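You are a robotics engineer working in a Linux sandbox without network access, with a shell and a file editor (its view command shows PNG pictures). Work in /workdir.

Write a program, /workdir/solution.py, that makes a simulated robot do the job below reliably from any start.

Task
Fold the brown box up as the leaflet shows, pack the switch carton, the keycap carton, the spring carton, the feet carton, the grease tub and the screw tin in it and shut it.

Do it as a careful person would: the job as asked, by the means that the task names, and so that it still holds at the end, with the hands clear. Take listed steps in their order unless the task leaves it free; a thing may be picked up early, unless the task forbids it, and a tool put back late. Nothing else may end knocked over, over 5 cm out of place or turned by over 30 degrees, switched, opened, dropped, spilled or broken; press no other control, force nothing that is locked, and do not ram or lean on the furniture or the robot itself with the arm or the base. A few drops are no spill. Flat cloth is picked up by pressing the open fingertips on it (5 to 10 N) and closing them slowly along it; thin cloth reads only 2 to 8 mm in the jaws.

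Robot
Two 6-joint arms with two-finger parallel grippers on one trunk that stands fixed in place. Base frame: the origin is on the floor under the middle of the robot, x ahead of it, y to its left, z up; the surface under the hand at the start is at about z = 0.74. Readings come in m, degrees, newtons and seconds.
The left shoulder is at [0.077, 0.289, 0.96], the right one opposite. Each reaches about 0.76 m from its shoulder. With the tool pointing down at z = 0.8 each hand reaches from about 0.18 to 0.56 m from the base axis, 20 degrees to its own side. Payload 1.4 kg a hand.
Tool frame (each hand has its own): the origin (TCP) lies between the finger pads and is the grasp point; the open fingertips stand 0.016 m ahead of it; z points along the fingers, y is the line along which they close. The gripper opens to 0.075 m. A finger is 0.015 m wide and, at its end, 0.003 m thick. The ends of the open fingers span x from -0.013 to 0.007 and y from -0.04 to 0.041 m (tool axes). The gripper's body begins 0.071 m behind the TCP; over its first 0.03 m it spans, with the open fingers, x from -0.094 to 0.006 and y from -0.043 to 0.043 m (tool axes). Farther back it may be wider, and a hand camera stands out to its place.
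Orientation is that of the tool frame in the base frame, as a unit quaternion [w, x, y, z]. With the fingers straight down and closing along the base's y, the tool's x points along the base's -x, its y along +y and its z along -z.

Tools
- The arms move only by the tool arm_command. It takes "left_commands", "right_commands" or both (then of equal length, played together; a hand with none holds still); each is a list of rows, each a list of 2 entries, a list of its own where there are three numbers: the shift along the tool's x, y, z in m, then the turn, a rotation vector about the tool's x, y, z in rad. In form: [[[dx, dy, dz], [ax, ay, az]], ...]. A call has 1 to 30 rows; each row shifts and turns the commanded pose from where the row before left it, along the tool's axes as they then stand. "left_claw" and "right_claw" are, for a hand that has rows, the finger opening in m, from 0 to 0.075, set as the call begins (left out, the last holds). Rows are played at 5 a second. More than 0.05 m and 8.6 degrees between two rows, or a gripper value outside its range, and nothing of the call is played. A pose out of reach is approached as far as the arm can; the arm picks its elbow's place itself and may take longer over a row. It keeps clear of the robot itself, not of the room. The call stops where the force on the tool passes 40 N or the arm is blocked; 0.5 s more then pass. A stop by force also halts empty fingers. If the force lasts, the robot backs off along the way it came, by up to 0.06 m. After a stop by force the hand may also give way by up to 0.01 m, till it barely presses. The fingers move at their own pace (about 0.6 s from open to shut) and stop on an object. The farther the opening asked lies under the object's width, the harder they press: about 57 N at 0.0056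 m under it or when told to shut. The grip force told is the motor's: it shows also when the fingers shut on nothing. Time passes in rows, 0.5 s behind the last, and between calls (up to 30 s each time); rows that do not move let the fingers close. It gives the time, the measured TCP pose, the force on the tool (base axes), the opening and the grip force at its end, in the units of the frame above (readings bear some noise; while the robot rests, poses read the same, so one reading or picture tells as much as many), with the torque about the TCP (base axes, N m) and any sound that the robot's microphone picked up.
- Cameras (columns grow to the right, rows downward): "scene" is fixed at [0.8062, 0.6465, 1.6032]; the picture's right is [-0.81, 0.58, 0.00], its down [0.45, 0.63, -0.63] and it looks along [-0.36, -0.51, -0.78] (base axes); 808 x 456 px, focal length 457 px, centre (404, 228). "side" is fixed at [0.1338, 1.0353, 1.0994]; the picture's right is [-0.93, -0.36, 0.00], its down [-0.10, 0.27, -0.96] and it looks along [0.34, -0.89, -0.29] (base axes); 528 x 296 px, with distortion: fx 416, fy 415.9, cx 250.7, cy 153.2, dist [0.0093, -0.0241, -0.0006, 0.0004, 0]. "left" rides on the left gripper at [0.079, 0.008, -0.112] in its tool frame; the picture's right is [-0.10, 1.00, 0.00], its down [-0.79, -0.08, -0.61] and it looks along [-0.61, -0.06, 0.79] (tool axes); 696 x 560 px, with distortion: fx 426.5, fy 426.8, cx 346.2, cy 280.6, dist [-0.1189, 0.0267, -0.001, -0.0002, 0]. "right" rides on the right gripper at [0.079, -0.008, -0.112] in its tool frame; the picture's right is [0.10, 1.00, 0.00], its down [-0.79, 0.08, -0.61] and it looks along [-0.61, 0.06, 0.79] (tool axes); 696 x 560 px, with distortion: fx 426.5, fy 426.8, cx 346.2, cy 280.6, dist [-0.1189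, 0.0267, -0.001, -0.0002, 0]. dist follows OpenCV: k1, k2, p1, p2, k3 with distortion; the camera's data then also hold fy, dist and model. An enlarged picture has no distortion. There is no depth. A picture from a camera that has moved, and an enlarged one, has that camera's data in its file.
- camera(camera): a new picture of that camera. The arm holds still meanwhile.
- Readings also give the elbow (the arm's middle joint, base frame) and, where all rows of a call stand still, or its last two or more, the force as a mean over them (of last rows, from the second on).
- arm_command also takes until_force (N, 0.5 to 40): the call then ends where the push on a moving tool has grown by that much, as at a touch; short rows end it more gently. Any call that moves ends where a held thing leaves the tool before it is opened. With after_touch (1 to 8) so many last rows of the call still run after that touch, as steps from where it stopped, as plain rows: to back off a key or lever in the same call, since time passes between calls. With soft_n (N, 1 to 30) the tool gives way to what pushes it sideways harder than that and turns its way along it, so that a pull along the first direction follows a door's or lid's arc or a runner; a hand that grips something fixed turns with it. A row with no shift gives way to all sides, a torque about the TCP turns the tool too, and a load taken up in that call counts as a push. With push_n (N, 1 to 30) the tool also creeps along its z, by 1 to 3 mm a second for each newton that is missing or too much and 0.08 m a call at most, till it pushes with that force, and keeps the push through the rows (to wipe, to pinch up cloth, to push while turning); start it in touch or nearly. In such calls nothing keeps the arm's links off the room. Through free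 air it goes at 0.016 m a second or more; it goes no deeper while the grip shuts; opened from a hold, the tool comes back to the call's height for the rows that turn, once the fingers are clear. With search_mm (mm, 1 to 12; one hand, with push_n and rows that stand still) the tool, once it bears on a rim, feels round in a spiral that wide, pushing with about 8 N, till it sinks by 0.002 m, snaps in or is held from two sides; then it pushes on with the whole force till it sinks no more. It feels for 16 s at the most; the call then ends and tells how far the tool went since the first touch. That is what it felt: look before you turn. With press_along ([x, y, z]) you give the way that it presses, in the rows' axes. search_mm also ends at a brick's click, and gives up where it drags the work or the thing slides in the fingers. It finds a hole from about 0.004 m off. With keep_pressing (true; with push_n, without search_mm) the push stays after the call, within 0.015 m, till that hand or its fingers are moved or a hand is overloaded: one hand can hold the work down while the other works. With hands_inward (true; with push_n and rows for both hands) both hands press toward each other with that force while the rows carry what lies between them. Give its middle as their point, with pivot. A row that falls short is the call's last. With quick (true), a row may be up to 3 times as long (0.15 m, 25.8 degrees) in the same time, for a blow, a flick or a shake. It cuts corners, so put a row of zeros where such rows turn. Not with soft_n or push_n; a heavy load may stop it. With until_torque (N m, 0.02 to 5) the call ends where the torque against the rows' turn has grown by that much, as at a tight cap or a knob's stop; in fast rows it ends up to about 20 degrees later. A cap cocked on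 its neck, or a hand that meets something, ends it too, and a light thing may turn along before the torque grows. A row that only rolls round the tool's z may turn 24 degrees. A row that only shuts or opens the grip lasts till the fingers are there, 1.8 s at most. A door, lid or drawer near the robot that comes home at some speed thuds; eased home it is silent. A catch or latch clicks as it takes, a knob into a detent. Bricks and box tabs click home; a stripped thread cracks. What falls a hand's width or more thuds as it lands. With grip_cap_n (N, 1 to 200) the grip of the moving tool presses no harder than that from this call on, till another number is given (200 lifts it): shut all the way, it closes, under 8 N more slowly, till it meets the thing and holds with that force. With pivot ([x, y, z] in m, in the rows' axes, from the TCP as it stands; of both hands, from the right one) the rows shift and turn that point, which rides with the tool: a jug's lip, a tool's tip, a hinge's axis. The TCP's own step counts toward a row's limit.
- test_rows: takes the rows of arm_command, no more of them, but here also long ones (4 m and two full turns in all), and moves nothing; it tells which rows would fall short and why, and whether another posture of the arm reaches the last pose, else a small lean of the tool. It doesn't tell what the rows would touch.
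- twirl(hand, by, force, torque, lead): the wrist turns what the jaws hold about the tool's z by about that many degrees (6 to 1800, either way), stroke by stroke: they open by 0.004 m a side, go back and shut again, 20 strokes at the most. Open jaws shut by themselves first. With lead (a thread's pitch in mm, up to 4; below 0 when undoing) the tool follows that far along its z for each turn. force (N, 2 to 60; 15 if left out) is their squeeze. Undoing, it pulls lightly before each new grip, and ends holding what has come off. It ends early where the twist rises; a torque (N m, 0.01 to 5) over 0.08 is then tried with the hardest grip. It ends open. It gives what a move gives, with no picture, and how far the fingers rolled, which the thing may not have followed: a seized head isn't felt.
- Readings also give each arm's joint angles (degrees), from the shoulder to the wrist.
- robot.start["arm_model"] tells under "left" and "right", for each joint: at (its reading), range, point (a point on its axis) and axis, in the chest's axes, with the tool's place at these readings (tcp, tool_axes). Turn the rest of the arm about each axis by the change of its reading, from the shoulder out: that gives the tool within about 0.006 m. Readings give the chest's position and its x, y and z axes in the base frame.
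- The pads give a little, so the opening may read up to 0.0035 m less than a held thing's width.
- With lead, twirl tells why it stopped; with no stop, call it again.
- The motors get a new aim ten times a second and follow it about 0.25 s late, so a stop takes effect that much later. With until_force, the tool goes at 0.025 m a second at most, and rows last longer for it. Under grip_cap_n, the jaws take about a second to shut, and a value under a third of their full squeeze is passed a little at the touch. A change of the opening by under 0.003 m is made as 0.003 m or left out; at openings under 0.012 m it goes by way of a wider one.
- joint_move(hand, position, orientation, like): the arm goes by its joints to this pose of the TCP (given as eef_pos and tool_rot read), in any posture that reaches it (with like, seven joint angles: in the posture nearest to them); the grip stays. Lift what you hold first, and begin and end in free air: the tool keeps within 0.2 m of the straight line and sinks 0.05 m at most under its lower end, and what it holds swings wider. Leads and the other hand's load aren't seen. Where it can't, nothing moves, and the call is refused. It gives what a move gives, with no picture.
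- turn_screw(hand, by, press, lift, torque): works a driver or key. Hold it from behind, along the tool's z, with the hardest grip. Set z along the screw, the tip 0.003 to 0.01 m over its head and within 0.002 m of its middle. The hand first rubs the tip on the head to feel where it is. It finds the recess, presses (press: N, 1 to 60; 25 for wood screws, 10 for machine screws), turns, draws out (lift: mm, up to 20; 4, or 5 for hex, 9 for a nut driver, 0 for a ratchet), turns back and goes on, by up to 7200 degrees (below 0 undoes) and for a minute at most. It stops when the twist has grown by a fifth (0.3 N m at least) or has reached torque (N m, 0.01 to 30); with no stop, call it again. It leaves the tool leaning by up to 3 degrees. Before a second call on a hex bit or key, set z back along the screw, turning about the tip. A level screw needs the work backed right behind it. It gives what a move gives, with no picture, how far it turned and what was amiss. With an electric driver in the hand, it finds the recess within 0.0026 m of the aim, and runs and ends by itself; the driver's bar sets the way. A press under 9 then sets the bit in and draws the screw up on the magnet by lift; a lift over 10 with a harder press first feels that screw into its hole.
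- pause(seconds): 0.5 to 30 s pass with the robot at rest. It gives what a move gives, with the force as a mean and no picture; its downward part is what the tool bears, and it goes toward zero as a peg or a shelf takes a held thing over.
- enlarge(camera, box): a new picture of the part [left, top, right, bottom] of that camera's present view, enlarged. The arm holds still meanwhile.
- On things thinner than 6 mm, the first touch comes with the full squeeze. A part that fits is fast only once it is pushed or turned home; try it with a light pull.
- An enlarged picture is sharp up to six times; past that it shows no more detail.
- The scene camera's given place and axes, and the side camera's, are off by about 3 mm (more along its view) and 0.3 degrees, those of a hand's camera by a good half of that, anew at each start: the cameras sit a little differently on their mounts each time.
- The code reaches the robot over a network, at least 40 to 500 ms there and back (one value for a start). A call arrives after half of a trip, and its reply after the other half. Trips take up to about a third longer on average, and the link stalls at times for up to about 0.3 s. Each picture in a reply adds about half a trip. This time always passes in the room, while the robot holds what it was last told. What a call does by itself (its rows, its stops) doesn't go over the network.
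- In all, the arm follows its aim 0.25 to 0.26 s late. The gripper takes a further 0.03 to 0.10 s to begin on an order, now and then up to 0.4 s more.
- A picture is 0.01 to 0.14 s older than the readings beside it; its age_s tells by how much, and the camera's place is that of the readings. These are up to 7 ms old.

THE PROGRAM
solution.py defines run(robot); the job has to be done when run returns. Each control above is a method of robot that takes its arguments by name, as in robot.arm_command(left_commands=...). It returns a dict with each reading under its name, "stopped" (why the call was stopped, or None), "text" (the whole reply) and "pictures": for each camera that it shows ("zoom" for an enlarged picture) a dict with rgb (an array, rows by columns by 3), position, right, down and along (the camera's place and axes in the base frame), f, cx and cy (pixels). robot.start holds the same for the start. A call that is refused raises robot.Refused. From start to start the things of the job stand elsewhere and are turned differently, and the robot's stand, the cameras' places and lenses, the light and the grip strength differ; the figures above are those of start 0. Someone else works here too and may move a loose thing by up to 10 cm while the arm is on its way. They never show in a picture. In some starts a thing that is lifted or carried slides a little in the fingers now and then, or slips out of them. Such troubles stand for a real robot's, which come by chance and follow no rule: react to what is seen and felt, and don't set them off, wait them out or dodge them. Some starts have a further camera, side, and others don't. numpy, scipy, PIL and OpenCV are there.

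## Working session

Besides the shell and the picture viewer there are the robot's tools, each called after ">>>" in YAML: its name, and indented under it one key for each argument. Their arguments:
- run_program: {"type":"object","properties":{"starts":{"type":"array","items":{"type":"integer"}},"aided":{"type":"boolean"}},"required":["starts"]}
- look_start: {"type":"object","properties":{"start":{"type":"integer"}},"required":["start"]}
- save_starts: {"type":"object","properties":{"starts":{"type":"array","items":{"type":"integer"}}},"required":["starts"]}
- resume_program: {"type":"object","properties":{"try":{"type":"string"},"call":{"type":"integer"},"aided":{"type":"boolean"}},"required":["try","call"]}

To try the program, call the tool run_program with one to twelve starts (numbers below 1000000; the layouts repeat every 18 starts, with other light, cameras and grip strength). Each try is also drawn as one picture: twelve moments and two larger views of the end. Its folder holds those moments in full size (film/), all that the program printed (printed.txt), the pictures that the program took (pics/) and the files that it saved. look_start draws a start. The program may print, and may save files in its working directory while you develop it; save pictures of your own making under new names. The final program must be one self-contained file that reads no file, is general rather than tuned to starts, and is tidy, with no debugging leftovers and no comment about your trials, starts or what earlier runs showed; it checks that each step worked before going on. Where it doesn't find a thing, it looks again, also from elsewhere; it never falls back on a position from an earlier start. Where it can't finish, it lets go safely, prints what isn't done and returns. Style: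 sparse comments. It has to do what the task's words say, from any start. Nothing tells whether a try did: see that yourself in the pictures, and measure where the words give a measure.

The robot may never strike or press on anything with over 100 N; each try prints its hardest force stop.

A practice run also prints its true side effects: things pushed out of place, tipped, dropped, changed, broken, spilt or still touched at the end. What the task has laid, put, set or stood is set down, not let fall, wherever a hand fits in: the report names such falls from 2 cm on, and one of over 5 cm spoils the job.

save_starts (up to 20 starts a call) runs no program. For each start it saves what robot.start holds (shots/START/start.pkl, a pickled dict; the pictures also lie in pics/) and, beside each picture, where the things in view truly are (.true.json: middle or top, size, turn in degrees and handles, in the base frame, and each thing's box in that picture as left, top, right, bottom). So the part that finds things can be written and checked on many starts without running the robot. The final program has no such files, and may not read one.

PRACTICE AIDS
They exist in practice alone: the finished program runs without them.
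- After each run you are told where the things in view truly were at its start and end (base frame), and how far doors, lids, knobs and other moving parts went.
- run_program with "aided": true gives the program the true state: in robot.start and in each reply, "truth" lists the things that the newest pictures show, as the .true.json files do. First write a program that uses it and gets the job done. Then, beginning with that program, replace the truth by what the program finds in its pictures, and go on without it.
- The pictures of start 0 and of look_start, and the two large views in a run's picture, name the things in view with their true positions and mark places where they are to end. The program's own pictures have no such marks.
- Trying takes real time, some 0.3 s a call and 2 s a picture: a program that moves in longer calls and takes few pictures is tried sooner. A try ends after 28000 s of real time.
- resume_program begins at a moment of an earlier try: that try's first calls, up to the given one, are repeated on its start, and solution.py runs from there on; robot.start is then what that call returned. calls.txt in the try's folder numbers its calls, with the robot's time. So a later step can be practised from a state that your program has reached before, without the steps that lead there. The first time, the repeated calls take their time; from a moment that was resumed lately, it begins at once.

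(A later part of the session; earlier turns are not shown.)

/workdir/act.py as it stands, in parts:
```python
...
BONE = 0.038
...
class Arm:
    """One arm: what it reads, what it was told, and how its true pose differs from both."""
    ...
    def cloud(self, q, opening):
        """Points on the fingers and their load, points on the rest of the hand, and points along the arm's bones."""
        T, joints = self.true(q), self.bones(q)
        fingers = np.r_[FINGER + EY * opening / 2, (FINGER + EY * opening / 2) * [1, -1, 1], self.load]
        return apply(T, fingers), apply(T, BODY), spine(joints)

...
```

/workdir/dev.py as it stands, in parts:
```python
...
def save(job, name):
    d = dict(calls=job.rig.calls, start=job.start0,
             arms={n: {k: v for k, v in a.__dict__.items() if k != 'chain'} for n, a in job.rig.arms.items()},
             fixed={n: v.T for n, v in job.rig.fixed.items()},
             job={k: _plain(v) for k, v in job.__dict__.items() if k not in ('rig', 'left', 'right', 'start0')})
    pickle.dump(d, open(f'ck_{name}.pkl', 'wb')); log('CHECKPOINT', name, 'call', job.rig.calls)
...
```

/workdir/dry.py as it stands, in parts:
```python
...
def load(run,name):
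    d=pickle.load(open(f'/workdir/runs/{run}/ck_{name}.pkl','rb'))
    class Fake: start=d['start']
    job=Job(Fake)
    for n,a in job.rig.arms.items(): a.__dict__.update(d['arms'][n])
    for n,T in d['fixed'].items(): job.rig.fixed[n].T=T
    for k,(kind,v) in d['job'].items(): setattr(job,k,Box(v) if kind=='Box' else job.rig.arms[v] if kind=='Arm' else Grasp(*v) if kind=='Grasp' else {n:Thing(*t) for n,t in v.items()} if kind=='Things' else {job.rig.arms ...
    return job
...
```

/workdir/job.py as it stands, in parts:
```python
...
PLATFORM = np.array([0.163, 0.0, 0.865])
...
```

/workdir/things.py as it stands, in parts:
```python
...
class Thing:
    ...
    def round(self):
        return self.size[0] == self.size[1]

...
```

```bash
cd /workdir && cat pack.py dev.py mk.sh last.sh sum.py v.py all.py
```

```text
# ---------------------------------------------------------------- packing

BERTHS = {"switch carton": (43, 30), "keycap carton": (-56, 28), "spring carton": (-5, 36),
          "feet carton": (-56, -24), "grease tub": (48, -24), "screw tin": (-4, -18)}


def gripping(thing, turn, lean, lift=0.0):
    """The pose that holds a thing by its sides, turned and leaning that far."""
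    low = max(0.003, thing.size[2] - 0.02) + 0.008 * math.sin(math.radians(lean))
    return at(1000 * (thing.middle + EZ * (low + lift - thing.size[2] / 2)), thing.T[:3, :3] @ rot(EZ, turn) @ leaning(lean, 0, 90))


def inside(thing, margin=0.0):
    """Whether a thing, given in the box's frame, keeps clear of where the wings and the tuck go."""
    half = thing.size / 2 if thing.round else np.abs(thing.T[:3, :3]) @ thing.size / 2
    (x, y, _), (dx, dy, _) = thing.middle, half + margin
    return abs(x) + dx < 0.088 and y - dy > -0.06 and y + dy < 0.08


class Job(Folder):
    def note(self, thing):
        own = thing.at(inv(self.box.frame) @ thing.T)
        self.forget(thing.name)
        if inside(own):
            self.packed[thing.name] = own
        else:
            self.loose[thing.name] = thing

    def forget(self, name):
        self.loose.pop(name, None)
        self.packed.pop(name, None)

    def known(self):
        return {name: thing.at(self.box.frame @ thing.T) for name, thing in self.packed.items()} | self.loose

    def stocktake(self):
        """Looks, from one place after another, for the things whose place isn't known."""
        arm = self.right
        places = [((400, -130, 950), 0, 0), ((380, 30, 930), 10, 45), ((460, -170, 920), 15, 20), None,
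                  ((330, -280, 950), 0, -20), ((300, -60, 950), 0, 30), ((480, -30, 930), 25, 35), ((420, 110, 950), 20, 50)]
        for place in places:
            missing = [name for name in SIZES if name not in self.known()]
            if not missing:
                return
            T = self.home(arm) if place is None else at(place[0], leaning(place[1], place[2], place[2] + 90))
            if self.gap(arm, arm.joints(T), OPEN) < 0.01:
                continue
            self.travel(arm, T, OPEN)
            view = self.rig.picture("right") if place else self.rig.picture("scene", np.array([0.46, -0.05, TABLE]), 0.5)
            for name in missing:
                found = [thing for thing in find_things(view, name)
                         if all(np.linalg.norm(thing.middle - other.middle) > 0.024 for other in self.known().values())]
                if name == ROUND[0] and ROUND[1] in missing:
                    found = sorted(found[:2], key=lambda thing: shine(view, thing)) if len(found) > 1 else []
                elif name == ROUND[1] and ROUND[0] not in self.known():
                    found = []
                if found:
                    self.note(found[0])
            keep(self, view)

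    def spot(self, name, near):
        """Finds a thing anew with the hand's camera, near where it was."""
        view = self.rig.picture("right")
        found = sorted(find_things(view, name, near), key=lambda thing: np.linalg.norm(thing.middle - near))
        self.forget(name)
        if found:
            self.note(found[0])
        keep(self, view, name)
        return bool(found)

    def berth(self, thing, turn, lean, owners=BERTHS):
        """A place in the box for a thing held that way, in the box's frame."""
        arm, options, points = self.right, [], next(thing.edges()) * [1, 1, 0]
        for owner, dx, dy in itertools.product(owners, (0, -4, 4, -9, 9), (0, -4, 4, -9, 9)):
            x, y = np.add(BERTHS[owner], (dx, dy)) / 1000
            for yaw in range(0, 360, 30 if thing.round else 90):
                own = thing.at(pose([x, y, (CARD + thing.size[2]) / 2], rot(EZ, yaw - turn)))
                rim = apply(own.T, points)
                if inside(own, 0.006) and all(other.gap(rim) > 0.006 for other in self.packed.values()):
                    placed = own.at(self.box.frame @ own.T)
                    options.append((1.5 * math.hypot(dx, dy) + 40 * (owner != thing.name), arm, own,
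                                    [(gripping(placed, turn, lean, lift), thing.width(turn) + 0.008, self.box) for lift in (0, 0.035, 0.08)]))
        return self.choose(options, ("table", "base", thing.name), f"a place for the {thing.name}")[1]

    def grip_for(self, thing):
        """How to take a thing so that it can also be set into the box: turn, lean, opening."""
        arm = self.right
        for owners, lean, axis in itertools.product(([thing.name], BERTHS), (15, 25, 30, 5, 35, 42), (0,) if thing.round else (0, 90)):
            width = thing.size[1 - axis // 90]
            options = [(300 * (0.024 - more) + 5 * np.linalg.norm(rotvec(arm.goal[:3, :3].T @ gripping(thing, turn, lean)[:3, :3])),
                        arm, (turn, lean, width + more), [(gripping(thing, turn, lean, lift), width + more, self.box) for lift in (0, 0.07)])
                       for turn in range(axis, 360, 15 if thing.round else 180) for more in (0.024, 0.012)]
            try:
                way = self.choose(options, ("table", "board", "base", thing.name), f"the {thing.name}")[1]
                self.berth(thing, *way[:2], owners)
                return way
            except NoWay:
                continue
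        raise NoWay(f"no hand gets at the {thing.name}")

    def take(self, name):
        """Lifts a thing by its sides; gives where it stood and how it is held, or None if it isn't where it was."""
        rig, arm = self.rig, self.right
        arm.contact = TIP
        for _ in range(4):
            thing = self.loose[name]
            turn, lean, opening = self.grip_for(thing)
            self.travel(arm, gripping(thing, turn, lean, 0.07), opening)
            if not self.spot(name, thing.middle) or name in self.packed:
                return None
            seen = self.loose[name]
            turn += min((0,) if seen.round else (0, 180), key=lambda by: -np.trace(gripping(seen, turn + by, lean)[:3, :3].T @ arm.goal[:3, :3]))
            if np.linalg.norm(seen.middle - thing.middle) < 0.012 and (seen.size == thing.size).all() and \
                    np.linalg.norm(rotvec(gripping(seen, turn, lean)[:3, :3].T @ arm.goal[:3, :3])) < 0.25:
                break
        else:
            raise Trouble(f"the {name} isn't seen clearly")
        self.forget(name)
        rig.move(arm, gripping(seen, turn, lean, 0.03), step=0.015)
        rig.settle(arm, 0.0015)
        rig.move(arm, gripping(seen, turn, lean), step=0.008)
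        rig.settle(arm, 0.0015, 2)
        rig.grip(arm, 0.0, 7, grip_cap_n=20)
        state(self, arm)
        if abs(arm.opening - seen.width(turn)) > 0.006:
            raise Trouble(f"the {name} was missed")
        arm.load = apply(inv(gripping(seen, turn, lean)) @ seen.T, block(*np.outer(seen.size, (-0.5, 0, 0.5))))
        rig.move(arm, gripping(seen, turn, lean, 0.012), gripping(seen, turn, lean, 0.06), step=0.01)
        return seen, turn, lean

    def set_down(self, thing, turn, lean):
        rig, arm = self.rig, self.right
        rig.move(arm, gripping(thing, turn, lean, 0.08), gripping(thing, turn, lean, 0.03), step=0.015)
        rig.settle(arm, 0.0015, 2)
        rig.move(arm, gripping(thing, turn, lean, 0.008), gripping(thing, turn, lean, -0.002), step=0.005)
        state(self, arm)
        rig.grip(arm, min(arm.opening + 0.009, OPEN), 3)
        arm.load = arm.load[:0]
        rig.move(arm, gripping(thing, turn, lean, 0.025), step=0.008)
        rig.move(arm, gripping(thing, turn, lean, 0.08), step=0.015)
        rig.grip(arm, OPEN)
        self.spot(thing.name, thing.middle)

    def stow(self, thing, turn, lean):
        """Sets a lifted thing down in the box or, failing that, back where it stood."""
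        arm, place = self.right, thing
        try:
            own = self.berth(thing, turn, lean)
            self.travel(arm, gripping(own.at(self.box.frame @ own.T), turn, lean, 0.08))
            before = self.box
            self.look(arm)
            if apart(before, self.box) > 0.01:
                own = self.berth(thing, turn, lean)
            place = own.at(self.box.frame @ own.T)
        finally:
            if arm.opening > 0.012:
                self.travel(arm, gripping(place, turn, lean, 0.08))
                self.set_down(place, turn, lean)
            arm.load = arm.load[:0]

    def pack(self, name):
        if self.right in self.holds:
            self.carry(self.right, stationed(self.box, "packing"))
            self.release(self.right)
            self.look(self.right)
        for _ in range(4):
            self.bring("packing", 0.025)
            self.stocktake()
            self.stock = BOARD + 0.002
            if name in self.packed:
                return
            if name not in self.loose:
                raise Trouble(f"the {name} is nowhere to be seen")
            held = self.take(name)
            if held:
                self.stow(*held)
        raise Trouble(f"the {name} doesn't get into the box")

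    # ------------------------------------------------------------ the whole job

    def let_go(self):
        """Lowers the box, opens both hands and takes them out of the way."""
        rig, arms = self.rig, (self.right, self.left)
        for arm in list(self.holds)[:1]:
            if abs(self.box["roll"]) > 5 and not arm.adrift:
                with contextlib.suppress(Trouble):
                    self.steer([arm], self.box.but(z=0, roll=0, pitch=0), degrees=2)
        self.box = self.box.but(z=0, roll=0, pitch=0, **{name: 90 for name in NAMES[1:] if self.box[name] > 110})
        self.weight, self.holds = None, {}
        for arm in arms:
            arm.load = arm.load[:0]
            with contextlib.suppress(Trouble):
                if not arm.adrift:
                    rig.press(arm, 0 * EZ, 4)
                rig.grip(arm, min(arm.opening + 0.02, OPEN), grip_cap_n=200)
        for arm in arms:
            with contextlib.suppress(Trouble):
                if arm.adrift:
                    rig.swing(arm, arm.now)
                if self.gap(arm, arm.q, arm.claw) < 0.025 or arm.now[2, 3] < TABLE + 0.06:
                    self.withdraw(arm)
        for arm in arms + arms[:1]:
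            with contextlib.suppress(Trouble):
                self.rest(arm)

    def work(self):
        ears, lid = [name for name in NAMES if name.endswith("ear")], ["back", "lid", "tuck"]
        steps = [("finding the blank", self.survey, []), ("raising the sides", self.sides, ["near", "far"]),
                 ("folding the ears in", self.ears, ears), ("making the front wall", self.wall, ["front", "rim", "inner"]),
                 ("raising the lid", self.back, lid), ("folding the wings", self.wings, ["near wing", "far wing"]),
                 ("folding the tuck", self.tuck, lid)]
        steps += [(f"packing the {name}", functools.partial(self.pack, name), []) for name in SIZES]
        steps += [("shutting the box", self.shut, lid)]
        for i, (what, step, creases) in enumerate(steps):
            if i < self.first: continue  # dev
            for attempt in range(5):
                try:
                    if attempt and i:
                        self.look(**{name: 20 for name in creases if name not in self.locked})
                    step()
                    break
                except Trouble as trouble:
                    print(f"Trouble {what}: {trouble}.")
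                    log('TROUBLE', what, trouble); snap(self, 'trouble', size=0.5); state(self, self.left); state(self, self.right)
                    if STRICT: raise  # dev
                    self.let_go()
            else:
                print("Not done: " + ", ".join(step[0] for step in steps[i:]) + ".")
                return
            self.first = i + 1; save(self, str(i))  # dev
            if i == self.last: return  # dev
        print("The box is folded, packed and shut.")


import pickle, os
LOG = open('log.txt', 'w')
def log(*a):
    print(*[x.round(2) if isinstance(x, np.ndarray) else round(x, 4) if isinstance(x, float) else x for x in a], file=LOG, flush=True)
_call = Rig.call
def _counted(self, control, **k):
    self.calls = getattr(self, 'calls', 0) + 1
    r = _call(self, control, **k)
    if 'truth' in r: self.truth = r['truth']
    if r.get('text'):
        for l in r['text'].split('\n'):
            if not l.startswith(('left_', 'right_', 'chest', 'clock', 'left joints', 'right joints', 'taken', 'stops so far')) and 'times; it has' not in l: log('   TEXT', self.calls, l)
    return r
Rig.call = _counted
def _plain(o):
    if isinstance(o, Box): return ('Box', dict(o))
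    if isinstance(o, View): return ('View', {k: v for k, v in o.__dict__.items() if k not in ('light',)})
    if isinstance(o, Arm): return ('Arm', o.name)
    if isinstance(o, Grasp): return ('Grasp', (o.name, o.r, o.along, o.slant, o.flip, o.inset))
    if isinstance(o, dict) and o and all(isinstance(t, Thing) for t in o.values()): return ('Things', {k: (t.name, t.T, t.size) for k, t in o.items()})
    if isinstance(o, dict) and o and all(isinstance(t, Grasp) for t in o.values()): return ('Holds', {k.name: _plain(t)[1] for k, t in o.items()})
    return ('raw', o)
def save(job, name):
    d = dict(calls=job.rig.calls, start=job.start0,
             arms={n: {k: v for k, v in a.__dict__.items() if k != 'chain'} for n, a in job.rig.arms.items()},
             fixed={n: v.T for n, v in job.rig.fixed.items()},
             job={k: _plain(v) for k, v in job.__dict__.items() if k not in ('rig', 'left', 'right', 'start0')})
    pickle.dump(d, open(f'ck_{name}.pkl', 'wb')); log('CHECKPOINT', name, 'call', job.rig.calls)
def begin(robot):
    if not RESUME:
        job = Job(robot); job.start0 = {k: v for k, v in robot.start.items()}; job.rig.calls = 0
        return job
    d = pickle.load(open(f'/workdir/runs/{RESUME[0]}/ck_{RESUME[1]}.pkl', 'rb'))
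    class Fake:
        start = d['start']
    job = Job(Fake); job.rig.robot = robot; job.start0 = d['start']; job.rig.calls = d['calls']
    for n, a in job.rig.arms.items(): a.__dict__.update(d['arms'][n])
    for n, T in d['fixed'].items(): job.rig.fixed[n].T = T
    for k, (kind, v) in d['job'].items(): setattr(job, k, Box(v) if kind == 'Box' else job.rig.arms[v] if kind == 'Arm' else Grasp(*v) if kind == 'Grasp' else {n: Thing(*t) for n, t in v.items()} if kind == 'Things' else {job.rig.arms[n]: Grasp(*t) for n, t in v.items()} if kind == 'Holds' else v)
    return job
SHOTS = []
def snap(job, label, around=(0, 0, 30), size=0.25, cams=('scene',), truth=True):
    for c in cams:
        v = job.rig.picture(c, apply(job.box.frame, np.array(around) / 1000), size) if c not in OTHER else job.rig.picture(c)
        SHOTS.append((label, v.rgb))
    msg = ''
    if truth and getattr(job.rig, 'truth', None):
        try:
            tb = true_box(job.rig.truth); b = [t for t in job.rig.truth if t['name'] == 'brown box'][0]
            msg = f"x {tb['x']:.4f} y {tb['y']:.4f} yaw {tb['yaw']:.1f} z {b['centre'][2]} tilt {b.get('tilt')} " + ' '.join(f'{k}={tb[k]:.0f}' for k in tb.known if abs(tb[k]) > 0.5)
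            job.tb = tb
        except Exception as e: msg = repr(e)
    log(f'[{len(SHOTS) - 1}]', label, '|', short(msg))
def short(m):
    for a in ('near', 'far'):
        for b in ('front', 'back'): m = m.replace(f'{a} {b} ear', a[0] + b[0] + 'e')
    return m
def state(job, arm):
    Bi = inv(job.box.frame)
    log('    ', arm.name, 'tip', (1000 * apply(Bi @ arm.now, arm.contact)).round(1), 'lag', (1000 * Bi[:3, :3] @ (apply(arm.now, arm.contact) - apply(arm.goal, arm.contact))).round(1), 'push', (Bi[:3, :3] @ arm.push).round(1), 'F', (Bi[:3, :3] @ arm.force).round(1), 'open', round(1000 * arm.opening, 1), 'grip', (job.rig.reply or {}).get(arm.name + '_grasp_force'))
def finish(cols=3, width=540):
    if SHOTS:
        ims = [cv2.resize(s[1], None, fx=width / s[1].shape[1], fy=width / s[1].shape[1], interpolation=cv2.INTER_AREA) if s[1].shape[1] / s[1].shape[0] > 1.5 else cv2.resize(s[1][:440], (int(width * 0.564 * 696 / 440), int(width * 0.564)), interpolation=cv2.INTER_AREA) for s in SHOTS]
        for k in range(0, len(ims), 12):
            tile(ims[k:k + 12], f'sheet{k // 12}.png', cols, 1.0, [f'{i} {s[0]}' for i, s in enumerate(SHOTS)][k:k + 12])
        for i, s in enumerate(SHOTS): Image.fromarray(s[1]).save(f'shot{i}.jpg', quality=90)
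def run(robot):
    import traceback
    job = begin(robot)
    try:
        experiment(job)
    except Exception:
        log(traceback.format_exc()[-900:]); print('FAILED')
    finally:
        finish()
def check(job, views, report, free, arm):
    msg = ''
    if getattr(job.rig, 'truth', None):
        try:
            tb = true_box(job.rig.truth); b = job.box
            msg = f"err {1000*(b['x']-tb['x']):.1f} {1000*(b['y']-tb['y']):.1f} {b['yaw']-tb['yaw']:.1f} " + ' '.join(f"{k}={b[k]:.0f}/{tb[k]:.0f}" if k in tb.known else f"{k}={b[k]:.0f}/?" for k in NAMES[1:] if k in free or (k in tb.known and abs(b[k] - tb[k]) > 4))
        except Exception as e: msg = repr(e)
    else: msg = ' '.join(f"{k}={job.box[k]:.3g}" for k in free)
    fx = (1000 * (apply(arm.fix, arm.now[:3, 3]) - arm.now[:3, 3])).round(1) if arm else ''
    log('look', job.rig.calls, ' '.join(f'{share(r):.2f}/{int(r[1].sum())}' for r in report), fx, short(msg))
    if KEEPVIEWS:
        pickle.dump(dict(views=[dict(rgb=cv2.imencode('.jpg', v.rgb, [1, 95])[1], T=v.T, f=v.f, centre=v.centre, dist=v.dist, hidden=cv2.imencode('.png', v.hidden)[1]) for v in views], box=dict(job.box), free=free, truth=getattr(job.rig, 'truth', None)), open(f'look{job.rig.calls}.pkl', 'wb'))
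KEEPVIEWS = True
def tilt(job, arm, name):
    T = inv(crease(job.box, name)) @ arm.now; w = arm.opening / 2
    tips = sorted([1000 * apply(T, TIP + [0, s * w, 0]) for s in (1, -1)], key=lambda p: p[0])
    log('      in', tips[0][[0, 2]].round(1), 'out', tips[1][[0, 2]].round(1), 'open', round(2000 * w, 1), 'grip', job.rig.reply[arm.name + '_grasp_force'], 'F', arm.force)

def keep(job, view, name=None):
    tr = {t['name']: t for t in getattr(job.rig, 'truth', None) or []}
    msg = ''
    for k, t in job.known().items():
        if name in (None, k):
            e = (1000 * (t.middle - tr[k]['centre'])).round(0).astype(int).tolist() if k in tr else '?'
            msg += f" {k[:3]} {'P' if k in job.packed else 'L'} {t.score:.2f} {e}" + (f" {(math.degrees(math.atan2(t.T[1, 0], t.T[0, 0])) - tr[k]['yaw'] + 90) % 180 - 90:.0f}" if k in tr and not t.round else '')
    log('things', job.rig.calls, name or '', msg)
    v = view
    pickle.dump(dict(views=[dict(rgb=cv2.imencode('.jpg', v.rgb, [1, 95])[1], T=v.T, f=v.f, centre=v.centre, dist=v.dist, hidden=cv2.imencode('.png', v.hidden)[1])], box=dict(job.box), name=name, truth=getattr(job.rig, 'truth', None)), open(f'things{job.rig.calls}.pkl', 'wb'))

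Job.first, Job.last, STRICT = 0, 99, False
#!/bin/bash
# usage: mk.sh exp.py [run checkpoint]
cd /workdir
if [ -n "$2" ]; then R="('$2','$3')"; grep -h "CHECKPOINT $3 " runs/$2/log.txt; else R=None; fi
(cat kin.py see.py things.py act.py job.py fold.py pack.py devvis.py dev.py; echo "RESUME=$R"; cat $1) > solution.py
python3 -m py_compile solution.py
#!/bin/bash
d=$(ls -d /workdir/runs/* | tail -1); echo $d; rm -f /workdir/sheet?.png; cp $d/sheet?.png /workdir/ 2>/dev/null; tail -${1:-70} $d/log.txt | cut -c1-${2:-220}
import sys,glob,os,re
n=int(sys.argv[1]); pat=sys.argv[2] if len(sys.argv)>2 else 'TROUBLE|Traceback|Error|TEXT'
runs=sorted(glob.glob('/workdir/runs/*'),key=lambda d:int(os.path.basename(d).split('_')[0]))[-n:]
for d in runs:
    L=open(d+'/log.txt').read().split('\n') if os.path.exists(d+'/log.txt') else []
    print('==',os.path.basename(d),' '.join(f'{l.split()[1]}:{l.split()[3]}' for l in L if l.startswith('CHECKPOINT')))
    for l in [l for l in L if re.search(pat,l) and 'stops so far' not in l][:25]:
        print('  ',re.sub(r'np\.\w+','',l)[:int(sys.argv[3]) if len(sys.argv)>3 else 150])
import sys
from lib import *
def loadlook(run,n):
    d=pickle.load(open(f'/workdir/runs/{run}/look{n}.pkl','rb')); views=[]
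    for v in d['views']:
        V=View.__new__(View); V.rgb=cv2.imdecode(v['rgb'],1); V.T=v['T']; V.f=v['f']; V.centre=v['centre']; V.dist=v['dist']; V.hidden=cv2.imdecode(v['hidden'],0)
        V.size=np.array(V.rgb.shape[1::-1]); V.light=cv2.GaussianBlur(np.log(V.rgb.astype(np.float32)+12),(0,0),0.7); views.append(V)
    return views,Box(d['box']),d
if __name__=='__main__':
    ims=[]
    for n in sys.argv[2:]:
        views,box,d=loadlook(sys.argv[1],n); ims+=[overlay(v,box) for v in views]
    tile(ims,'tmp.png',2,0.9)
def experiment(job):
    job.work()
    snap(job,'end',size=0.4)
```

```bash
cd /workdir && cat see.py
```

```text
# ---------------------------------------------------------------- the box

TABLE = 0.74
CARD = 0.003


def _blank():
    """Panels as name: (parent, hinge point, hinge axis, outline); flat, in mm.

    x runs from the near side to the far side, y from the front wall to the lid."""
    def mirrored(half):
        return half + [(-x, y) for x, y in reversed(half)]

    panels = {
        "base": (None, (0, 0), (1, 0), mirrored([(101.5, -81.5), (101.5, 81.5)])),
        "front": ("base", (0, -81.5), (-1, 0), mirrored([(102.5, -134.5), (102.5, -81.5)])),
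        "rim": ("front", (0, -134.5), (-1, 0), mirrored([(98.7, -141.5), (98.7, -134.5)])),
        "inner": ("rim", (0, -141.5), (-1, 0), mirrored([(96, -192.7), (98.7, -141.5)])),
        "back": ("base", (0, 81.5), (1, 0), mirrored([(101.5, 81.5), (101.5, 134.5)])),
        "lid": ("back", (0, 134.5), (1, 0), mirrored([(97, 134.5), (97, 287.7)])),
        "tuck": ("lid", (0, 287.7), (1, 0), mirrored([(91.5, 287.7), (81, 331)])),
    }
    for name, s in (("near", -1), ("far", 1)):
        def side(points):
            return [(s * x, y) for x, y in points][::s]

        ear = [(104.5, 78), (153, 78), (153, 119), (143, 138), (104.5, 138)]
        panels[name] = ("base", (s * 101.5, 0), (0, -s), side([(101.5, -78), (154.5, -78), (154.5, 78), (101.5, 78)]))
        panels[name + " front ear"] = (name, (0, -78), (-1, 0), side([(x, -y) for x, y in reversed(ear)]))
        panels[name + " back ear"] = (name, (0, 78), (1, 0), side(ear))
        panels[name + " wing"] = ("lid", (s * 97, 0), (0, -s), side(
            [(97, 141), (107, 143), (115, 149), (129, 167), (142.3, 191.5), (142.3, 263), (97, 281)]))
    return {name: (parent, np.r_[point, 0] / 1000, np.r_[axis, 0.0], np.c_[outline, np.zeros(len(outline))] / 1000)
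            for name, (parent, point, axis, outline) in panels.items()}


PANELS = _blank()
NAMES = list(PANELS)
SLOTS = [np.array([(s * 0.0375, -0.0736, 0), (s * 0.074, -0.0736, 0), (s * 0.074, -0.078, 0), (s * 0.0375, -0.078, 0)])[::s]
         for s in (1, -1)]
PLACE = ("x", "y", "yaw", "z", "roll", "pitch")


class Box(dict):
    """Where the base lies (m, degrees) and how far each crease is folded (degrees)."""

    def __init__(self, *args, **values):
        super().__init__({key: 0.0 for key in PLACE + tuple(NAMES[1:])})
        self.update(*args, **values)

    def but(self, *args, **values):
        other = Box(self)
        other.update(*args, **values)
        return other

    @property
    def frame(self):
        R = Rot.from_euler("ZYX", [self["yaw"], self["pitch"], self["roll"]], degrees=True).as_matrix()
        return pose([self["x"], self["y"], TABLE + CARD / 2 + self["z"]], R)

    def panels(self):
        out = {"base": self.frame}
        for name in NAMES[1:]:
            parent, point, axis, _ = PANELS[name]
            out[name] = out[parent] @ turn_about(point, axis, math.radians(self[name]))
        return out


def _free_edges(step=0.006):
    """Samples of the cut edges: panel index, point, direction (the card lies to its left)."""
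    index, points, directions = [], [], []
    loops = [(i, PANELS[name][3]) for i, name in enumerate(NAMES)] + [(0, slot) for slot in SLOTS]
    for k, (i, loop) in enumerate(loops):
        for a, b in zip(loop, np.roll(loop, -1, 0)):
            length = np.linalg.norm(b - a)
            d = (b - a) / length
            n = int(length / step)
            for p in a + np.outer((np.arange(n) + 0.5) / max(n, 1), b - a):
                beyond = p + 0.0005 * np.cross(d, EZ)
                if k < len(NAMES) and any(_within(PANELS[m][3], beyond[None])[0] for m in NAMES):
                    continue
                index.append(i), points.append(p), directions.append(d)
    return np.array(index), np.array(points), np.array(directions)


def _within(outline, points, margin=0.0):
    edge = np.roll(outline, -1, 0) - outline
    normal = np.c_[-edge[:, 1], edge[:, 0]] / np.linalg.norm(edge, axis=1)[:, None]
    return (points[:, :2] @ normal.T - (outline[:, :2] * normal).sum(1) > margin).all(1)


EDGE_PANEL, EDGE_POINT, EDGE_ALONG = _free_edges()


# ---------------------------------------------------------------- pictures

class View:
    """A picture with its camera; T is the camera's frame (right, down, along)."""

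    def __init__(self, picture, T=None):
        self.rgb = picture["rgb"]
        axes = np.column_stack([picture[k] for k in ("right", "down", "along")])
        self.told = pose(picture["position"], Rot.from_matrix(axes).as_matrix())
        self.T = self.told if T is None else T
        self.f = np.array([picture["f"], picture.get("fy", picture["f"])])
        self.centre = np.array([picture["cx"], picture["cy"]]) - 0.5
        self.dist = picture.get("dist")
        self.size = np.array(self.rgb.shape[1::-1])
        self.light = cv2.GaussianBlur(np.log(self.rgb.astype(np.float32) + 12), (0, 0), 0.7)
        self.hidden = np.zeros(self.rgb.shape[:2], np.uint8)

    def pixels(self, points, T=None):
        T = self.T if T is None else T
        d = (np.asarray(points, float) - T[:3, 3]) @ T[:3, :3]
        z = np.maximum(d[..., 2], 1e-3)
        x, y = d[..., 0] / z, d[..., 1] / z
        if self.dist is not None:
            k1, k2, p1, p2, k3 = self.dist
            r2 = np.minimum(x * x + y * y, 2.0)
            s = 1 + r2 * (k1 + r2 * (k2 + r2 * k3))
            x, y = x * s + 2 * p1 * x * y + p2 * (r2 + 2 * x * x), y * s + p1 * (r2 + 2 * y * y) + 2 * p2 * x * y
        return np.stack([x, y], -1) * self.f + self.centre

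    def sample(self, image, uv):
        uv = np.asarray(uv, np.float32)
        grid = uv.reshape(len(uv), -1, 2)
        out = cv2.remap(image, grid, None, cv2.INTER_LINEAR, borderMode=cv2.BORDER_REPLICATE)
        return out.reshape(uv.shape[:-1] + image.shape[2:])

    def shows(self, uv, margin=3):
        inside = ((uv > margin) & (uv < self.size - 1 - margin)).all(-1)
        ij = np.clip(np.nan_to_num(uv), 0, self.size - 1).astype(int)
        return inside & (self.hidden[ij[..., 1], ij[..., 0]] == 0)

    def hide(self, solids):
        for corners in solids:
            depth = (corners - self.T[:3, 3]) @ self.T[:3, 2]
            if depth.min() > 0.015:
                uv = np.clip(self.pixels(corners), -3000, 3000).astype(np.int32)
                cv2.fillConvexPoly(self.hidden, cv2.convexHull(uv), 1)


def block(x, y, z):
    return np.array([(a, b, c) for a in x for b in y for c in z], float)


def hand_solids(opening, grow=0.0):
    """Convex parts of a hand, in its tool frame."""
    g, half = grow, opening / 2
    parts = [block((-0.094 - g, 0.008 + g), (-0.048 - g, 0.048 + g), (-0.1, -0.069 + 2 * g)),
             block((-0.076 - g, -0.012 + g), (-0.032 - g, 0.032 + g), (-0.21, -0.1))]
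    for s in (-1, 1):
        tip, waist, root = (block((x - g, 0.007 + g), (s * (half - g), s * (half + thick + g)), (z,)) for x, thick, z in (
            (-0.009, 0.003, 0.016 + g), (-0.032, 0.008, -0.012), (-0.072, 0.026, -0.052)))
        heel = block((-0.094 - g, 0.007 + g), (s * (half - g), s * (half + 0.03 + g)), (-0.05, -0.075))
        parts += [np.r_[tip, waist], np.r_[waist, root], heel]
    return parts


# ---------------------------------------------------------------- fitting the box to pictures

def edge_points(box):
    """The cut edges' middle line, direction and face normal in the room."""
    frames = np.array([T for T in map(box.panels().get, NAMES)])[EDGE_PANEL]
    R = frames[:, :3, :3]
    return (np.einsum("nij,nj->ni", R, EDGE_POINT) + frames[:, :3, 3],
            np.einsum("nij,nj->ni", R, EDGE_ALONG), R[:, :, 2])


def unblocked(box, eye, points, own):
    """Whether no other panel stands between the eye and each point."""
    clear = np.ones(len(points), bool)
    frames = box.panels()
    for i, name in enumerate(NAMES):
        T = inv(frames[name])
        e, p = apply(T, eye), apply(T, points)
        with np.errstate(divide="ignore", invalid="ignore"):
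            t = (e[2] - np.sign(e[2]) * CARD / 2) / (e[2] - p[:, 2])
        behind = (t > 0) & (t < 1) & (np.abs(p[:, 2] - np.sign(e[2]) * CARD / 2) > 0.0008) & (own != i)
        clear &= ~(behind & _within(PANELS[name][3], e + np.nan_to_num(t)[:, None] * (p - e), -0.0015))
    return clear


def seen_edges(view, box, T, panels=None):
    """The edges of the faces turned to the camera: index, side of the card, pixel, normal out of the face."""
    points, along, normal = edge_points(box)
    ray = T[:3, 3] - points
    facing = (ray * normal).sum(1) / np.linalg.norm(ray, axis=1)
    side = np.sign(facing)
    points = points + normal * side[:, None] * CARD / 2
    uv = view.pixels(points, T)
    tangent = view.pixels(points + 0.001 * along, T) - uv
    length = np.linalg.norm(tangent, axis=1)
    out = np.c_[-tangent[:, 1], tangent[:, 0]] * (side / np.maximum(length, 1e-6))[:, None]
    depth = -ray @ T[:3, 2]
    ok = (np.abs(facing) > 0.02) & (depth > 0.03) & (length * depth > 0.00025 * view.f[0]) & view.shows(uv)
    if panels is not None:
        ok &= np.isin(EDGE_PANEL, [NAMES.index(name) for name in panels])
    ok[ok] = unblocked(box, T[:3, 3], points[ok], EDGE_PANEL[ok])
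    return np.flatnonzero(ok), side[ok], uv[ok], out[ok]


def profiles(view, uv, out, reach):
    """Step in log brightness across each edge, at offsets -reach..reach pixels along its normal."""
    steps = np.arange(-reach - 1, reach + 1.01, 0.5)
    tangent = np.c_[-out[:, 1], out[:, 0]]
    grid = uv[:, None, None] + steps[None, :, None, None] * out[:, None, None] \
        + np.array([-2.0, 0, 2.0])[None, None, :, None] * tangent[:, None, None]
    light = view.sample(view.light, grid).mean(2)
    return steps[2:-2], light[:, :-4] - light[:, 4:]


def nudge(T, d, about):
    """T moved by d[:3] and turned by the rotation vector d[3:] round a point."""
    R = Rot.from_rotvec(d[3:]).as_matrix()
    return pose(about + d[:3] - R @ about, R) @ T


def adjust(views, model, count, reaches, panels=None):
    """Fits count unknowns of spread 1 so that the box's edges meet those in the pictures.

    model(x) gives the box and each view's camera frame. Returns x and, per view and
    panel, how many edge samples were found and how many were in sight."""
    x = np.zeros(count)
    for reach in reaches:
        box, cameras = model(x)
        matches = []
        for view, T in zip(views, cameras):
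            index, side, uv, out = seen_edges(view, box, T, panels)
            shift, weight = find_steps(view, uv, out, reach, lambda step: np.maximum(step, -0.6 * step))
            matches.append((index, side, uv + shift[:, None] * out, out, weight))

        def misses(x):
            box, cameras = model(x)
            points, _, normal = edge_points(box)
            return np.concatenate([
                ((view.pixels(points[index] + normal[index] * side[:, None] * CARD / 2, T) - uv) * out).sum(1)
                for view, T, (index, side, uv, out, _) in zip(views, cameras, matches)])

        x = robust_step(misses, x, np.concatenate([m[4] for m in matches]), reach)
    miss = np.split(np.abs(misses(x)), np.cumsum([len(m[0]) for m in matches])[:-1])
    report = np.array([[np.bincount(EDGE_PANEL[m[0]], w, len(NAMES)) for w in ((d < 1.3) * m[4], None)]
                       for m, d in zip(matches, miss)])
    for view, T in zip(views, model(x)[1]):
        view.T = T
    return x, report


def find_steps(view, uv, out, reach, strength_of):
    """How far along out the best brightness step lies from each pixel, and how clear it is."""
    if len(uv) == 0:
        return np.zeros(0), np.zeros(0)
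    offsets, step = profiles(view, uv, out, reach)
    strength = strength_of(step.mean(2))
    best = (np.minimum(strength, 0.25 + 0.2 * strength) * np.exp(-0.5 * (offsets / reach) ** 2)).argmax(1)
    best = np.clip(best, 1, len(offsets) - 2)
    a, b, c = (strength[np.arange(len(best)), best + k] for k in (-1, 0, 1))
    shift = offsets[best] + 0.5 * np.clip((a - c) / np.minimum(2 * (a - 2 * b + c), -1e-6), -1, 1)
    return shift, np.clip((b - 0.02) / 0.08, 0, 1) * (b >= 0.97 * np.maximum(a, c))


def robust_step(misses, x, weights, reach):
    miss = misses(x)
    J = np.column_stack([(misses(x + 1e-3 * e) - miss) / 1e-3 for e in np.eye(len(x))])
    dx = np.zeros(len(x))
    for width in np.geomspace(reach, max(0.25 * reach, 0.6), 6):
        w = weights / (1 + ((miss + J @ dx) / width) ** 2) ** 2 / (1 + width) ** 2
        dx = -np.linalg.solve(J.T @ (w[:, None] * J) + np.eye(len(x)), J.T @ (w * miss) + x)
    return x + dx


def fit(views, box, free, loose, reaches=(8, 5, 3, 2, 2), panels=None):
    """Fits the box's values named in free (name: spread) and the cameras.

    loose gives for each view None or (spread in m, spread in degrees, the point it turns about)."""
    keys = list(free)
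    movers = [i for i, spread in enumerate(loose) if spread is not None]
    scale = np.r_[[free[k] for k in keys],
                  [v for i in movers for v in [loose[i][0]] * 3 + [math.radians(loose[i][1])] * 3]]
    starts = [view.T for view in views]

    def model(x):
        v = x * scale
        cameras = list(starts)
        for n, i in enumerate(movers):
            cameras[i] = nudge(starts[i], v[len(keys) + 6 * n:][:6], loose[i][2])
        return box.but({k: box[k] + d for k, d in zip(keys, v)}), cameras

    x, report = adjust(views, model, len(scale), reaches, panels)
    return model(x)[0], report


def tally(report, names=NAMES):
    """How many of these panels' edge samples were found, and how many were in sight."""
    return report.reshape(-1, 2, len(NAMES))[:, :, [NAMES.index(n) for n in names]].sum((0, 2))


def share(report, names=NAMES):
    found, sought = tally(report, names)
    return found / max(sought, 1)


def merit(report):
    return report[:, 0].sum() - 0.45 * report[:, 1].sum()


def best_fit(views, boxes, free, loose, reaches, panels=None):
    """Of the fits begun at each of these boxes, the one whose edges show best; later ones must be clearly better."""
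    starts, best = [view.T for view in views], None
    for box in boxes:
        for view, T in zip(views, starts):
            view.T = T
        box, report = fit(views, box, free, loose, reaches, panels)
        if best is None or merit(report) > merit(best[1]) + 1.5:
            best = box, report, [view.T for view in views]
    for view, T in zip(views, best[2]):
        view.T = T
    return best[:2]


def offspring(name):
    return [other for other in NAMES if name in lineage(other)]


def fit_folds(views, box, free, loose):
    """Fits the box; a crease whose spread in free is 8 degrees or more is sought over three times that."""
    unsure = [name for name in NAMES if free.get(name, 0) >= 8]
    starts = [view.T for view in views]
    for i, name in enumerate(unsure):
        shown = [panel for panel in NAMES if not set(unsure[i + 1:]) & set(lineage(panel)) or panel in offspring(name)]
        turns = sorted(np.arange(-3, 3.1, 0.75) * free[name], key=abs)
        box = best_fit(views, [box.but({name: box[name] + by}) for by in turns],
                       {key: min(spread, 4) for key, spread in free.items() if key in PLACE or key in shown}, loose, (12, 7, 4, 2), shown)[0]
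        for view, T in zip(views, starts):
            view.T = T
    return fit(views, box, {key: min(spread, 4) for key, spread in free.items()}, loose, (12, 8, 5, 3, 2, 2))


def lineage(name):
    return [name] + lineage(PANELS[name][0]) if name else []


def edge_maps(view, blur, grey=None):
    """For 12 directions, how sharply the picture darkens that way."""
    grey = view.light.mean(2) if grey is None else grey
    gx, gy = (cv2.Sobel(grey, cv2.CV_32F, *d) / 4 for d in ((1, 0), (0, 1)))
    size = np.hypot(gx, gy) + 1e-6
    strong = np.clip((size - 0.03) / 0.12, 0, 1) * (view.hidden == 0)
    maps = []
    for a in np.radians(np.arange(0, 360, 30)):
        m = strong * np.clip(-(gx * math.cos(a) + gy * math.sin(a)) / size, 0, 1) ** 6
        k = 2 * int(blur) + 1
        maps.append(cv2.GaussianBlur(cv2.dilate(m.astype(np.float32), np.ones((k, k))), (0, 0), 0.5 + blur / 2))
    return np.array(maps)


def map_score(view, maps, uv, out):
    """Sum of the edge maps at pixels uv (..., n, 2) whose outward normals are out."""
    way = np.round(np.arctan2(out[..., 1], out[..., 0]) / math.radians(30)).astype(int) % 12
    ij = np.round(uv).astype(int)
    inside = ((ij >= 0) & (ij < view.size)).all(-1)
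    ij = np.clip(ij, 0, view.size - 1)
    return (maps[way, ij[..., 1], ij[..., 0]] * inside).sum(-1)


def seek_camera(view, box, pixels=60, degrees=6):
    """Turns the camera to where the box's edges best meet the picture's."""
    index, side, uv, out = seen_edges(view, box, view.T)
    if len(index) < 10:
        return
    points = edge_points(box)[0][index]
    maps = edge_maps(view, 3)
    step = 4 / view.f[0]
    pans = np.arange(-(pixels // 4), pixels // 4 + 1) * step
    best = (-1, None)
    for roll in np.radians(np.arange(-degrees, degrees + 0.1, 1.5)):
        def turned(a, b):
            return view.T @ pose([0, 0, 0], Rot.from_rotvec([a, b, roll]).as_matrix())
        base = view.pixels(points, turned(0, 0))
        da, db = ((view.pixels(points, turned(*d)) - base) / 0.02 for d in ((0.02, 0), (0, 0.02)))
        score = map_score(view, maps, base + pans[:, None, None, None] * da + pans[None, :, None, None] * db, out)
        i, j = np.unravel_index(score.argmax(), score.shape)
        if score[i, j] > best[0]:
            best = (score[i, j], turned(pans[i], pans[j]))
    view.T = best[1]


def seek_box(view, box, span=0.16, degrees=45):
    """The place near the given one at which the box's edges best meet the picture's."""
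    for step, turn, blur in ((0.007, 2.0, 2), (0.002, 0.6, 0)):
        maps = edge_maps(view, blur)
        shifts = np.arange(-span, span + 1e-6, step)
        shifts = np.array([(a, b, 0) for a in shifts for b in shifts])
        best = (-1, None)
        for yaw in box["yaw"] + np.arange(-degrees, degrees + 0.01, turn):
            turned = box.but(yaw=yaw)
            points, along, normal = edge_points(turned)
            side = np.sign(((view.T[:3, 3] - points) * normal).sum(1))
            points = points + normal * side[:, None] * CARD / 2
            keep = np.flatnonzero(unblocked(turned, view.T[:3, 3], points, EDGE_PANEL))[::2]
            points, along, side = points[keep], along[keep], side[keep]
            tangent = view.pixels(points + 0.001 * along) - view.pixels(points)
            out = np.c_[-tangent[:, 1], tangent[:, 0]] * side[:, None]
            score = map_score(view, maps, view.pixels(points + shifts[:, None]), out)
            if score.max() > best[0]:
                dx, dy, _ = shifts[score.argmax()]
                best = (score.max(), turned.but(x=box["x"] + dx, y=box["y"] + dy))
        box, span, degrees = best[1], 1.5 * step, 1.5 * turn
    return box


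def finger_outline(opening):
    """Samples of the fingers' outline as a hand camera sees it: point, direction, outward side."""
    points, along, sides = [], [], []
    outer = [(-50, 23), (-42, 19.8), (-32, 15.5), (-22, 11.4), (-14, 7.8), (-8, 6.4), (0, 5), (8, 3.6), (14, 2.5)]
    inner = [(14, -5.1), (8, -10.4), (0, -17.5), (-8, -23), (-16, -28.7), (-24, -33.5), (-32, -38.6)]
    half = opening * 500
    for s in (-1, 1):
        for line in ([(6.5, s * (half + t), z) for z, t in outer], [(x, s * half, z) for z, x in inner],
                     [(4, s * half, 14.3), (-4.1, s * half, 14.3)], [(6.5, s * (half + 2.2), 14.3), (6.5, s * (half + 0.8), 14.3)]):
            line = np.array(line) / 1000
            for a, b in zip(line[:-1], line[1:]):
                for u in (0.25, 0.75):
                    points.append(a + u * (b - a)), along.append(unit(b - a)), sides.append(s)
    return np.array(points), np.array(along), np.array(sides)


def fit_mount(views, mount, opening):
    """The hand camera's true frame in the tool's, from where its pictures show the open fingers."""
    points, along, sides = finger_outline(opening)

    def camera(x):
        return nudge(mount, np.r_[x[:3] * 0.0018, x[3:] * 0.002], mount[:3, 3])

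    x = np.zeros(6)
    for reach in (14, 10, 6, 4, 2, 2):
        uv = views[0].pixels(points, camera(x))
        tangent = views[0].pixels(points + 0.001 * along, camera(x)) - uv
        out = np.c_[-tangent[:, 1], tangent[:, 0]] * (sides / np.linalg.norm(tangent, axis=1))[:, None]
        found = [find_steps(view, uv, out, reach, lambda step: -step - 0.06) for view in views]

        def misses(x):
            moved = ((views[0].pixels(points, camera(x)) - uv) * out).sum(1)
            return np.concatenate([moved - shift for shift, _ in found])

        x = robust_step(misses, x, 4 * np.concatenate([weight for _, weight in found]) / len(views), 2 * reach)
    return camera(x)
```

```bash
cd /workdir && cat lib.py | head -30; python3 - <<'E'
import pickle,collections,re
d=pickle.load(open('runs/064_start13/probe.pkl','rb'))
print(type(d),len(d)); 
c=collections.Counter(re.sub(r'[-\d.]+','N',x[2])[:200] for x in d)
for k,v in c.most_common(6): print(v,repr(k))
print([x for x in d if 'body' in x[2]][0])
E
```

```text
import pickle,glob,json,os
exec(''.join(open(f'/workdir/{n}.py').read() for n in ('kin','see','things','act','job','fold','pack','devvis')))
def log(*a): print(*a)
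<class 'list'> 260
206 'every row is in reach'
51 "left hand would fall short: row N (row N: the arm would meet the robot's body; short by N m and N degrees; no clear posture reaches the last pose from here; it does with the tool turned by [N, N, N] d"
3 "left hand would fall short: row N (row N: the arm would meet the robot's body; short by N m and N degrees; another posture of the arm reaches the last pose)"
(array([ 0.84862688,  0.1076864 ,  2.5481542 ,  0.45929006,  1.92342177,
       -1.03905157]), array([[ 0.35541968,  0.88587654,  0.29816038,  0.26439714],
       [ 0.87962206, -0.42488844,  0.21385707,  0.21010817],
       [ 0.31613585,  0.18625943, -0.93025026,  0.81893933],
       [ 0.        ,  0.        ,  0.        ,  1.        ]]), "left hand would fall short: row 3 (row 3: the arm would meet the robot's body; short by 0.007 m and 0.0 degrees; no clear posture reaches the last pose from here; it does with the tool turned by [4.0, 14.0, 4.0] degrees about the base axes)")
```

```bash
cd /workdir && for s in 0 9 13; do grep -n -E "TEXT|TROUBLE" runs/063_start$s/log.txt | cut -c1-260 | head -12; done
```

```text
36:   TEXT 79 left hand out of reach, approached as far as the arm can: row 4 (row 4: the arm would meet the robot's body; short by 0.004 m and 1.0 degrees)
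37:TROUBLE raising the sides a move was stopped: out of reach
128:   TEXT 387 stopped in row 1 (right hand): the held thing left the tool; the commanded pose is now the measured one
129:TROUBLE making the front wall a move was stopped: stopped in row 1 (right hand): the held thing left the tool; the commanded pose is now the measured one
133:   TEXT 395 heard: thud
161:TROUBLE raising the lid the right hand has no hold on the front panel
169:TROUBLE raising the lid the right hand has no hold on the front panel
177:TROUBLE raising the lid the right hand has no hold on the front panel
185:TROUBLE raising the lid the right hand has no hold on the front panel
193:TROUBLE raising the lid the right hand has no hold on the front panel
128:   TEXT 388 right hand out of reach, approached as far as the arm can: row 1 (row 1: the arm can't take that pose from this posture; short by 0.0 m and 4.0 degrees)
129:TROUBLE making the front wall a move was stopped: out of reach
152:TROUBLE making the front wall the tabs are not in their slots
174:TROUBLE making the front wall the tabs are not in their slots
202:TROUBLE raising the lid the right hand has no hold on the front panel
211:TROUBLE raising the lid the right hand has no hold on the front panel
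220:TROUBLE raising the lid the right hand has no hold on the front panel
229:TROUBLE raising the lid the right hand has no hold on the front panel
238:TROUBLE raising the lid the right hand has no hold on the front panel
33:   TEXT 72 left hand out of reach, approached as far as the arm can: row 7 (row 7: the arm would meet the robot's body; short by 0.004 m and 3.0 degrees)
34:TROUBLE raising the sides a move was stopped: out of reach
116:   TEXT 362 stopped in row 1 (right hand): the held thing left the tool; the commanded pose is now the measured one
117:TROUBLE making the front wall a move was stopped: stopped in row 1 (right hand): the held thing left the tool; the commanded pose is now the measured one
132:TROUBLE making the front wall no hand gets at the inner panel
143:TROUBLE making the front wall no hand gets at the inner panel
153:TROUBLE making the front wall no hand gets at the inner panel
163:TROUBLE making the front wall no hand gets at the inner panel
```

```bash
cd /workdir && cat > t50.py <<'E'
from lib import *
import re
d=pickle.load(open('runs/064_start13/probe.pkl','rb'))
st=pickle.load(open('shots/13/start.pkl','rb'))
arm=Arm('left',st)
rows=[]
for q,T,text in d:
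    m=re.search(r'short by ([\d.]+) m and ([\d.]+)',text)
    short=float(m.group(1)) if m else 0
    f,b,bones=arm.cloud(q,0.075)
    hand=np.r_[f,b]
    pl=(hand - PLATFORM)[:, [0, 2]].max(1).min()
    sf=cKDTree(bones[:12]).query(b)[0].min() - BONE - 0.008
    i=(hand - PLATFORM)[:, [0, 2]].max(1).argmin()
    rows.append((m is not None,short,pl,sf,*np.degrees(q),*hand[i], bones[14:,0].min(), bones[-1,0],bones[-1,2]))
rows=np.array(rows,float); np.save('probe.npy',rows)
import matplotlib; matplotlib.use('Agg')
E
sed -i '/matplotlib/d' t50.py; cat >> t50.py <<'E'
bad=rows[:,0]>0
for k,n in ((2,'platform'),(3,'self')):
    print(n,'bad',np.percentile(rows[bad,k],[0,10,50,90,100]),'good',np.percentile(rows[~bad,k],[0,10,50,90,100]))
o=np.argsort(-rows[:,2]*bad-1e3*bad)
np.set_printoptions(precision=3)
for r in rows[o[:14]]: print(r[1:4],r[4:10].round(0),r[10:])
E
python3 t50.py
```

```text
platform bad [-0.0298 -0.0229 -0.0148 -0.0084 -0.0051] good [-0.018  -0.005   0.0073  0.0195  0.0381]
self bad [0.0074 0.0225 0.0389 0.0791 0.1043] good [0.0131 0.0413 0.0716 0.1044 0.1389]
[ 0.003 -0.005  0.027] [ 20. -10. 172. -10.  80. -73.] [0.158 0.175 0.849 0.088 0.247 0.972]
[ 0.003 -0.006  0.04 ] [ 35.  -3. 166.  -2. 101. -66.] [0.157 0.167 0.826 0.111 0.242 0.96 ]
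[ 0.004 -0.006  0.052] [ 10. -11. 163.  14.  86. -92.] [0.157 0.227 0.856 0.084 0.274 0.973]
[ 0.003 -0.006  0.037] [ 48.  -6. 166.  -1. 118. -53.] [0.157 0.15  0.823 0.094 0.206 0.965]
[ 0.004 -0.007  0.032] [  5. -16. 168.   7.  68.  80.] [0.156 0.224 0.857 0.062 0.263 0.98 ]
[ 0.006 -0.008  0.038] [ 29. -11. 165.   9. 100. -70.] [0.155 0.189 0.843 0.081 0.248 0.973]
[ 0.007 -0.009  0.1  ] [ 49.  19. 141.  31. 114. -52.] [0.154 0.136 0.818 0.166 0.253 0.915]
[ 0.004 -0.01   0.051] [ 35.   2. 162.  11. 116. 114.] [0.153 0.202 0.813 0.133 0.247 0.937]
[ 0.007 -0.01   0.101] [ 49.   6. 146.  26. 110. -60.] [0.153 0.132 0.847 0.127 0.247 0.962]
[ 0.006 -0.01   0.009] [  -5.  -35.  171.   20.   70. -101.] [ 0.153  0.243  0.854 -0.03   0.231  1.002]
[ 0.004 -0.01   0.07 ] [ 60.  31. 122.  49. 114. -20.] [0.153 0.135 0.853 0.164 0.238 0.905]
[ 0.009 -0.01   0.068] [ 20.  -6. 159.  17.  81. -84.] [0.153 0.188 0.854 0.103 0.28  0.97 ]
[ 0.007 -0.01   0.036] [ 47.   9. 142.  36. 110. -28.] [0.153 0.209 0.854 0.138 0.256 0.952]
[ 0.004 -0.011  0.054] [ 58.  27. 124.  49. 119.  -2.] [0.152 0.127 0.852 0.163 0.243 0.916]
```

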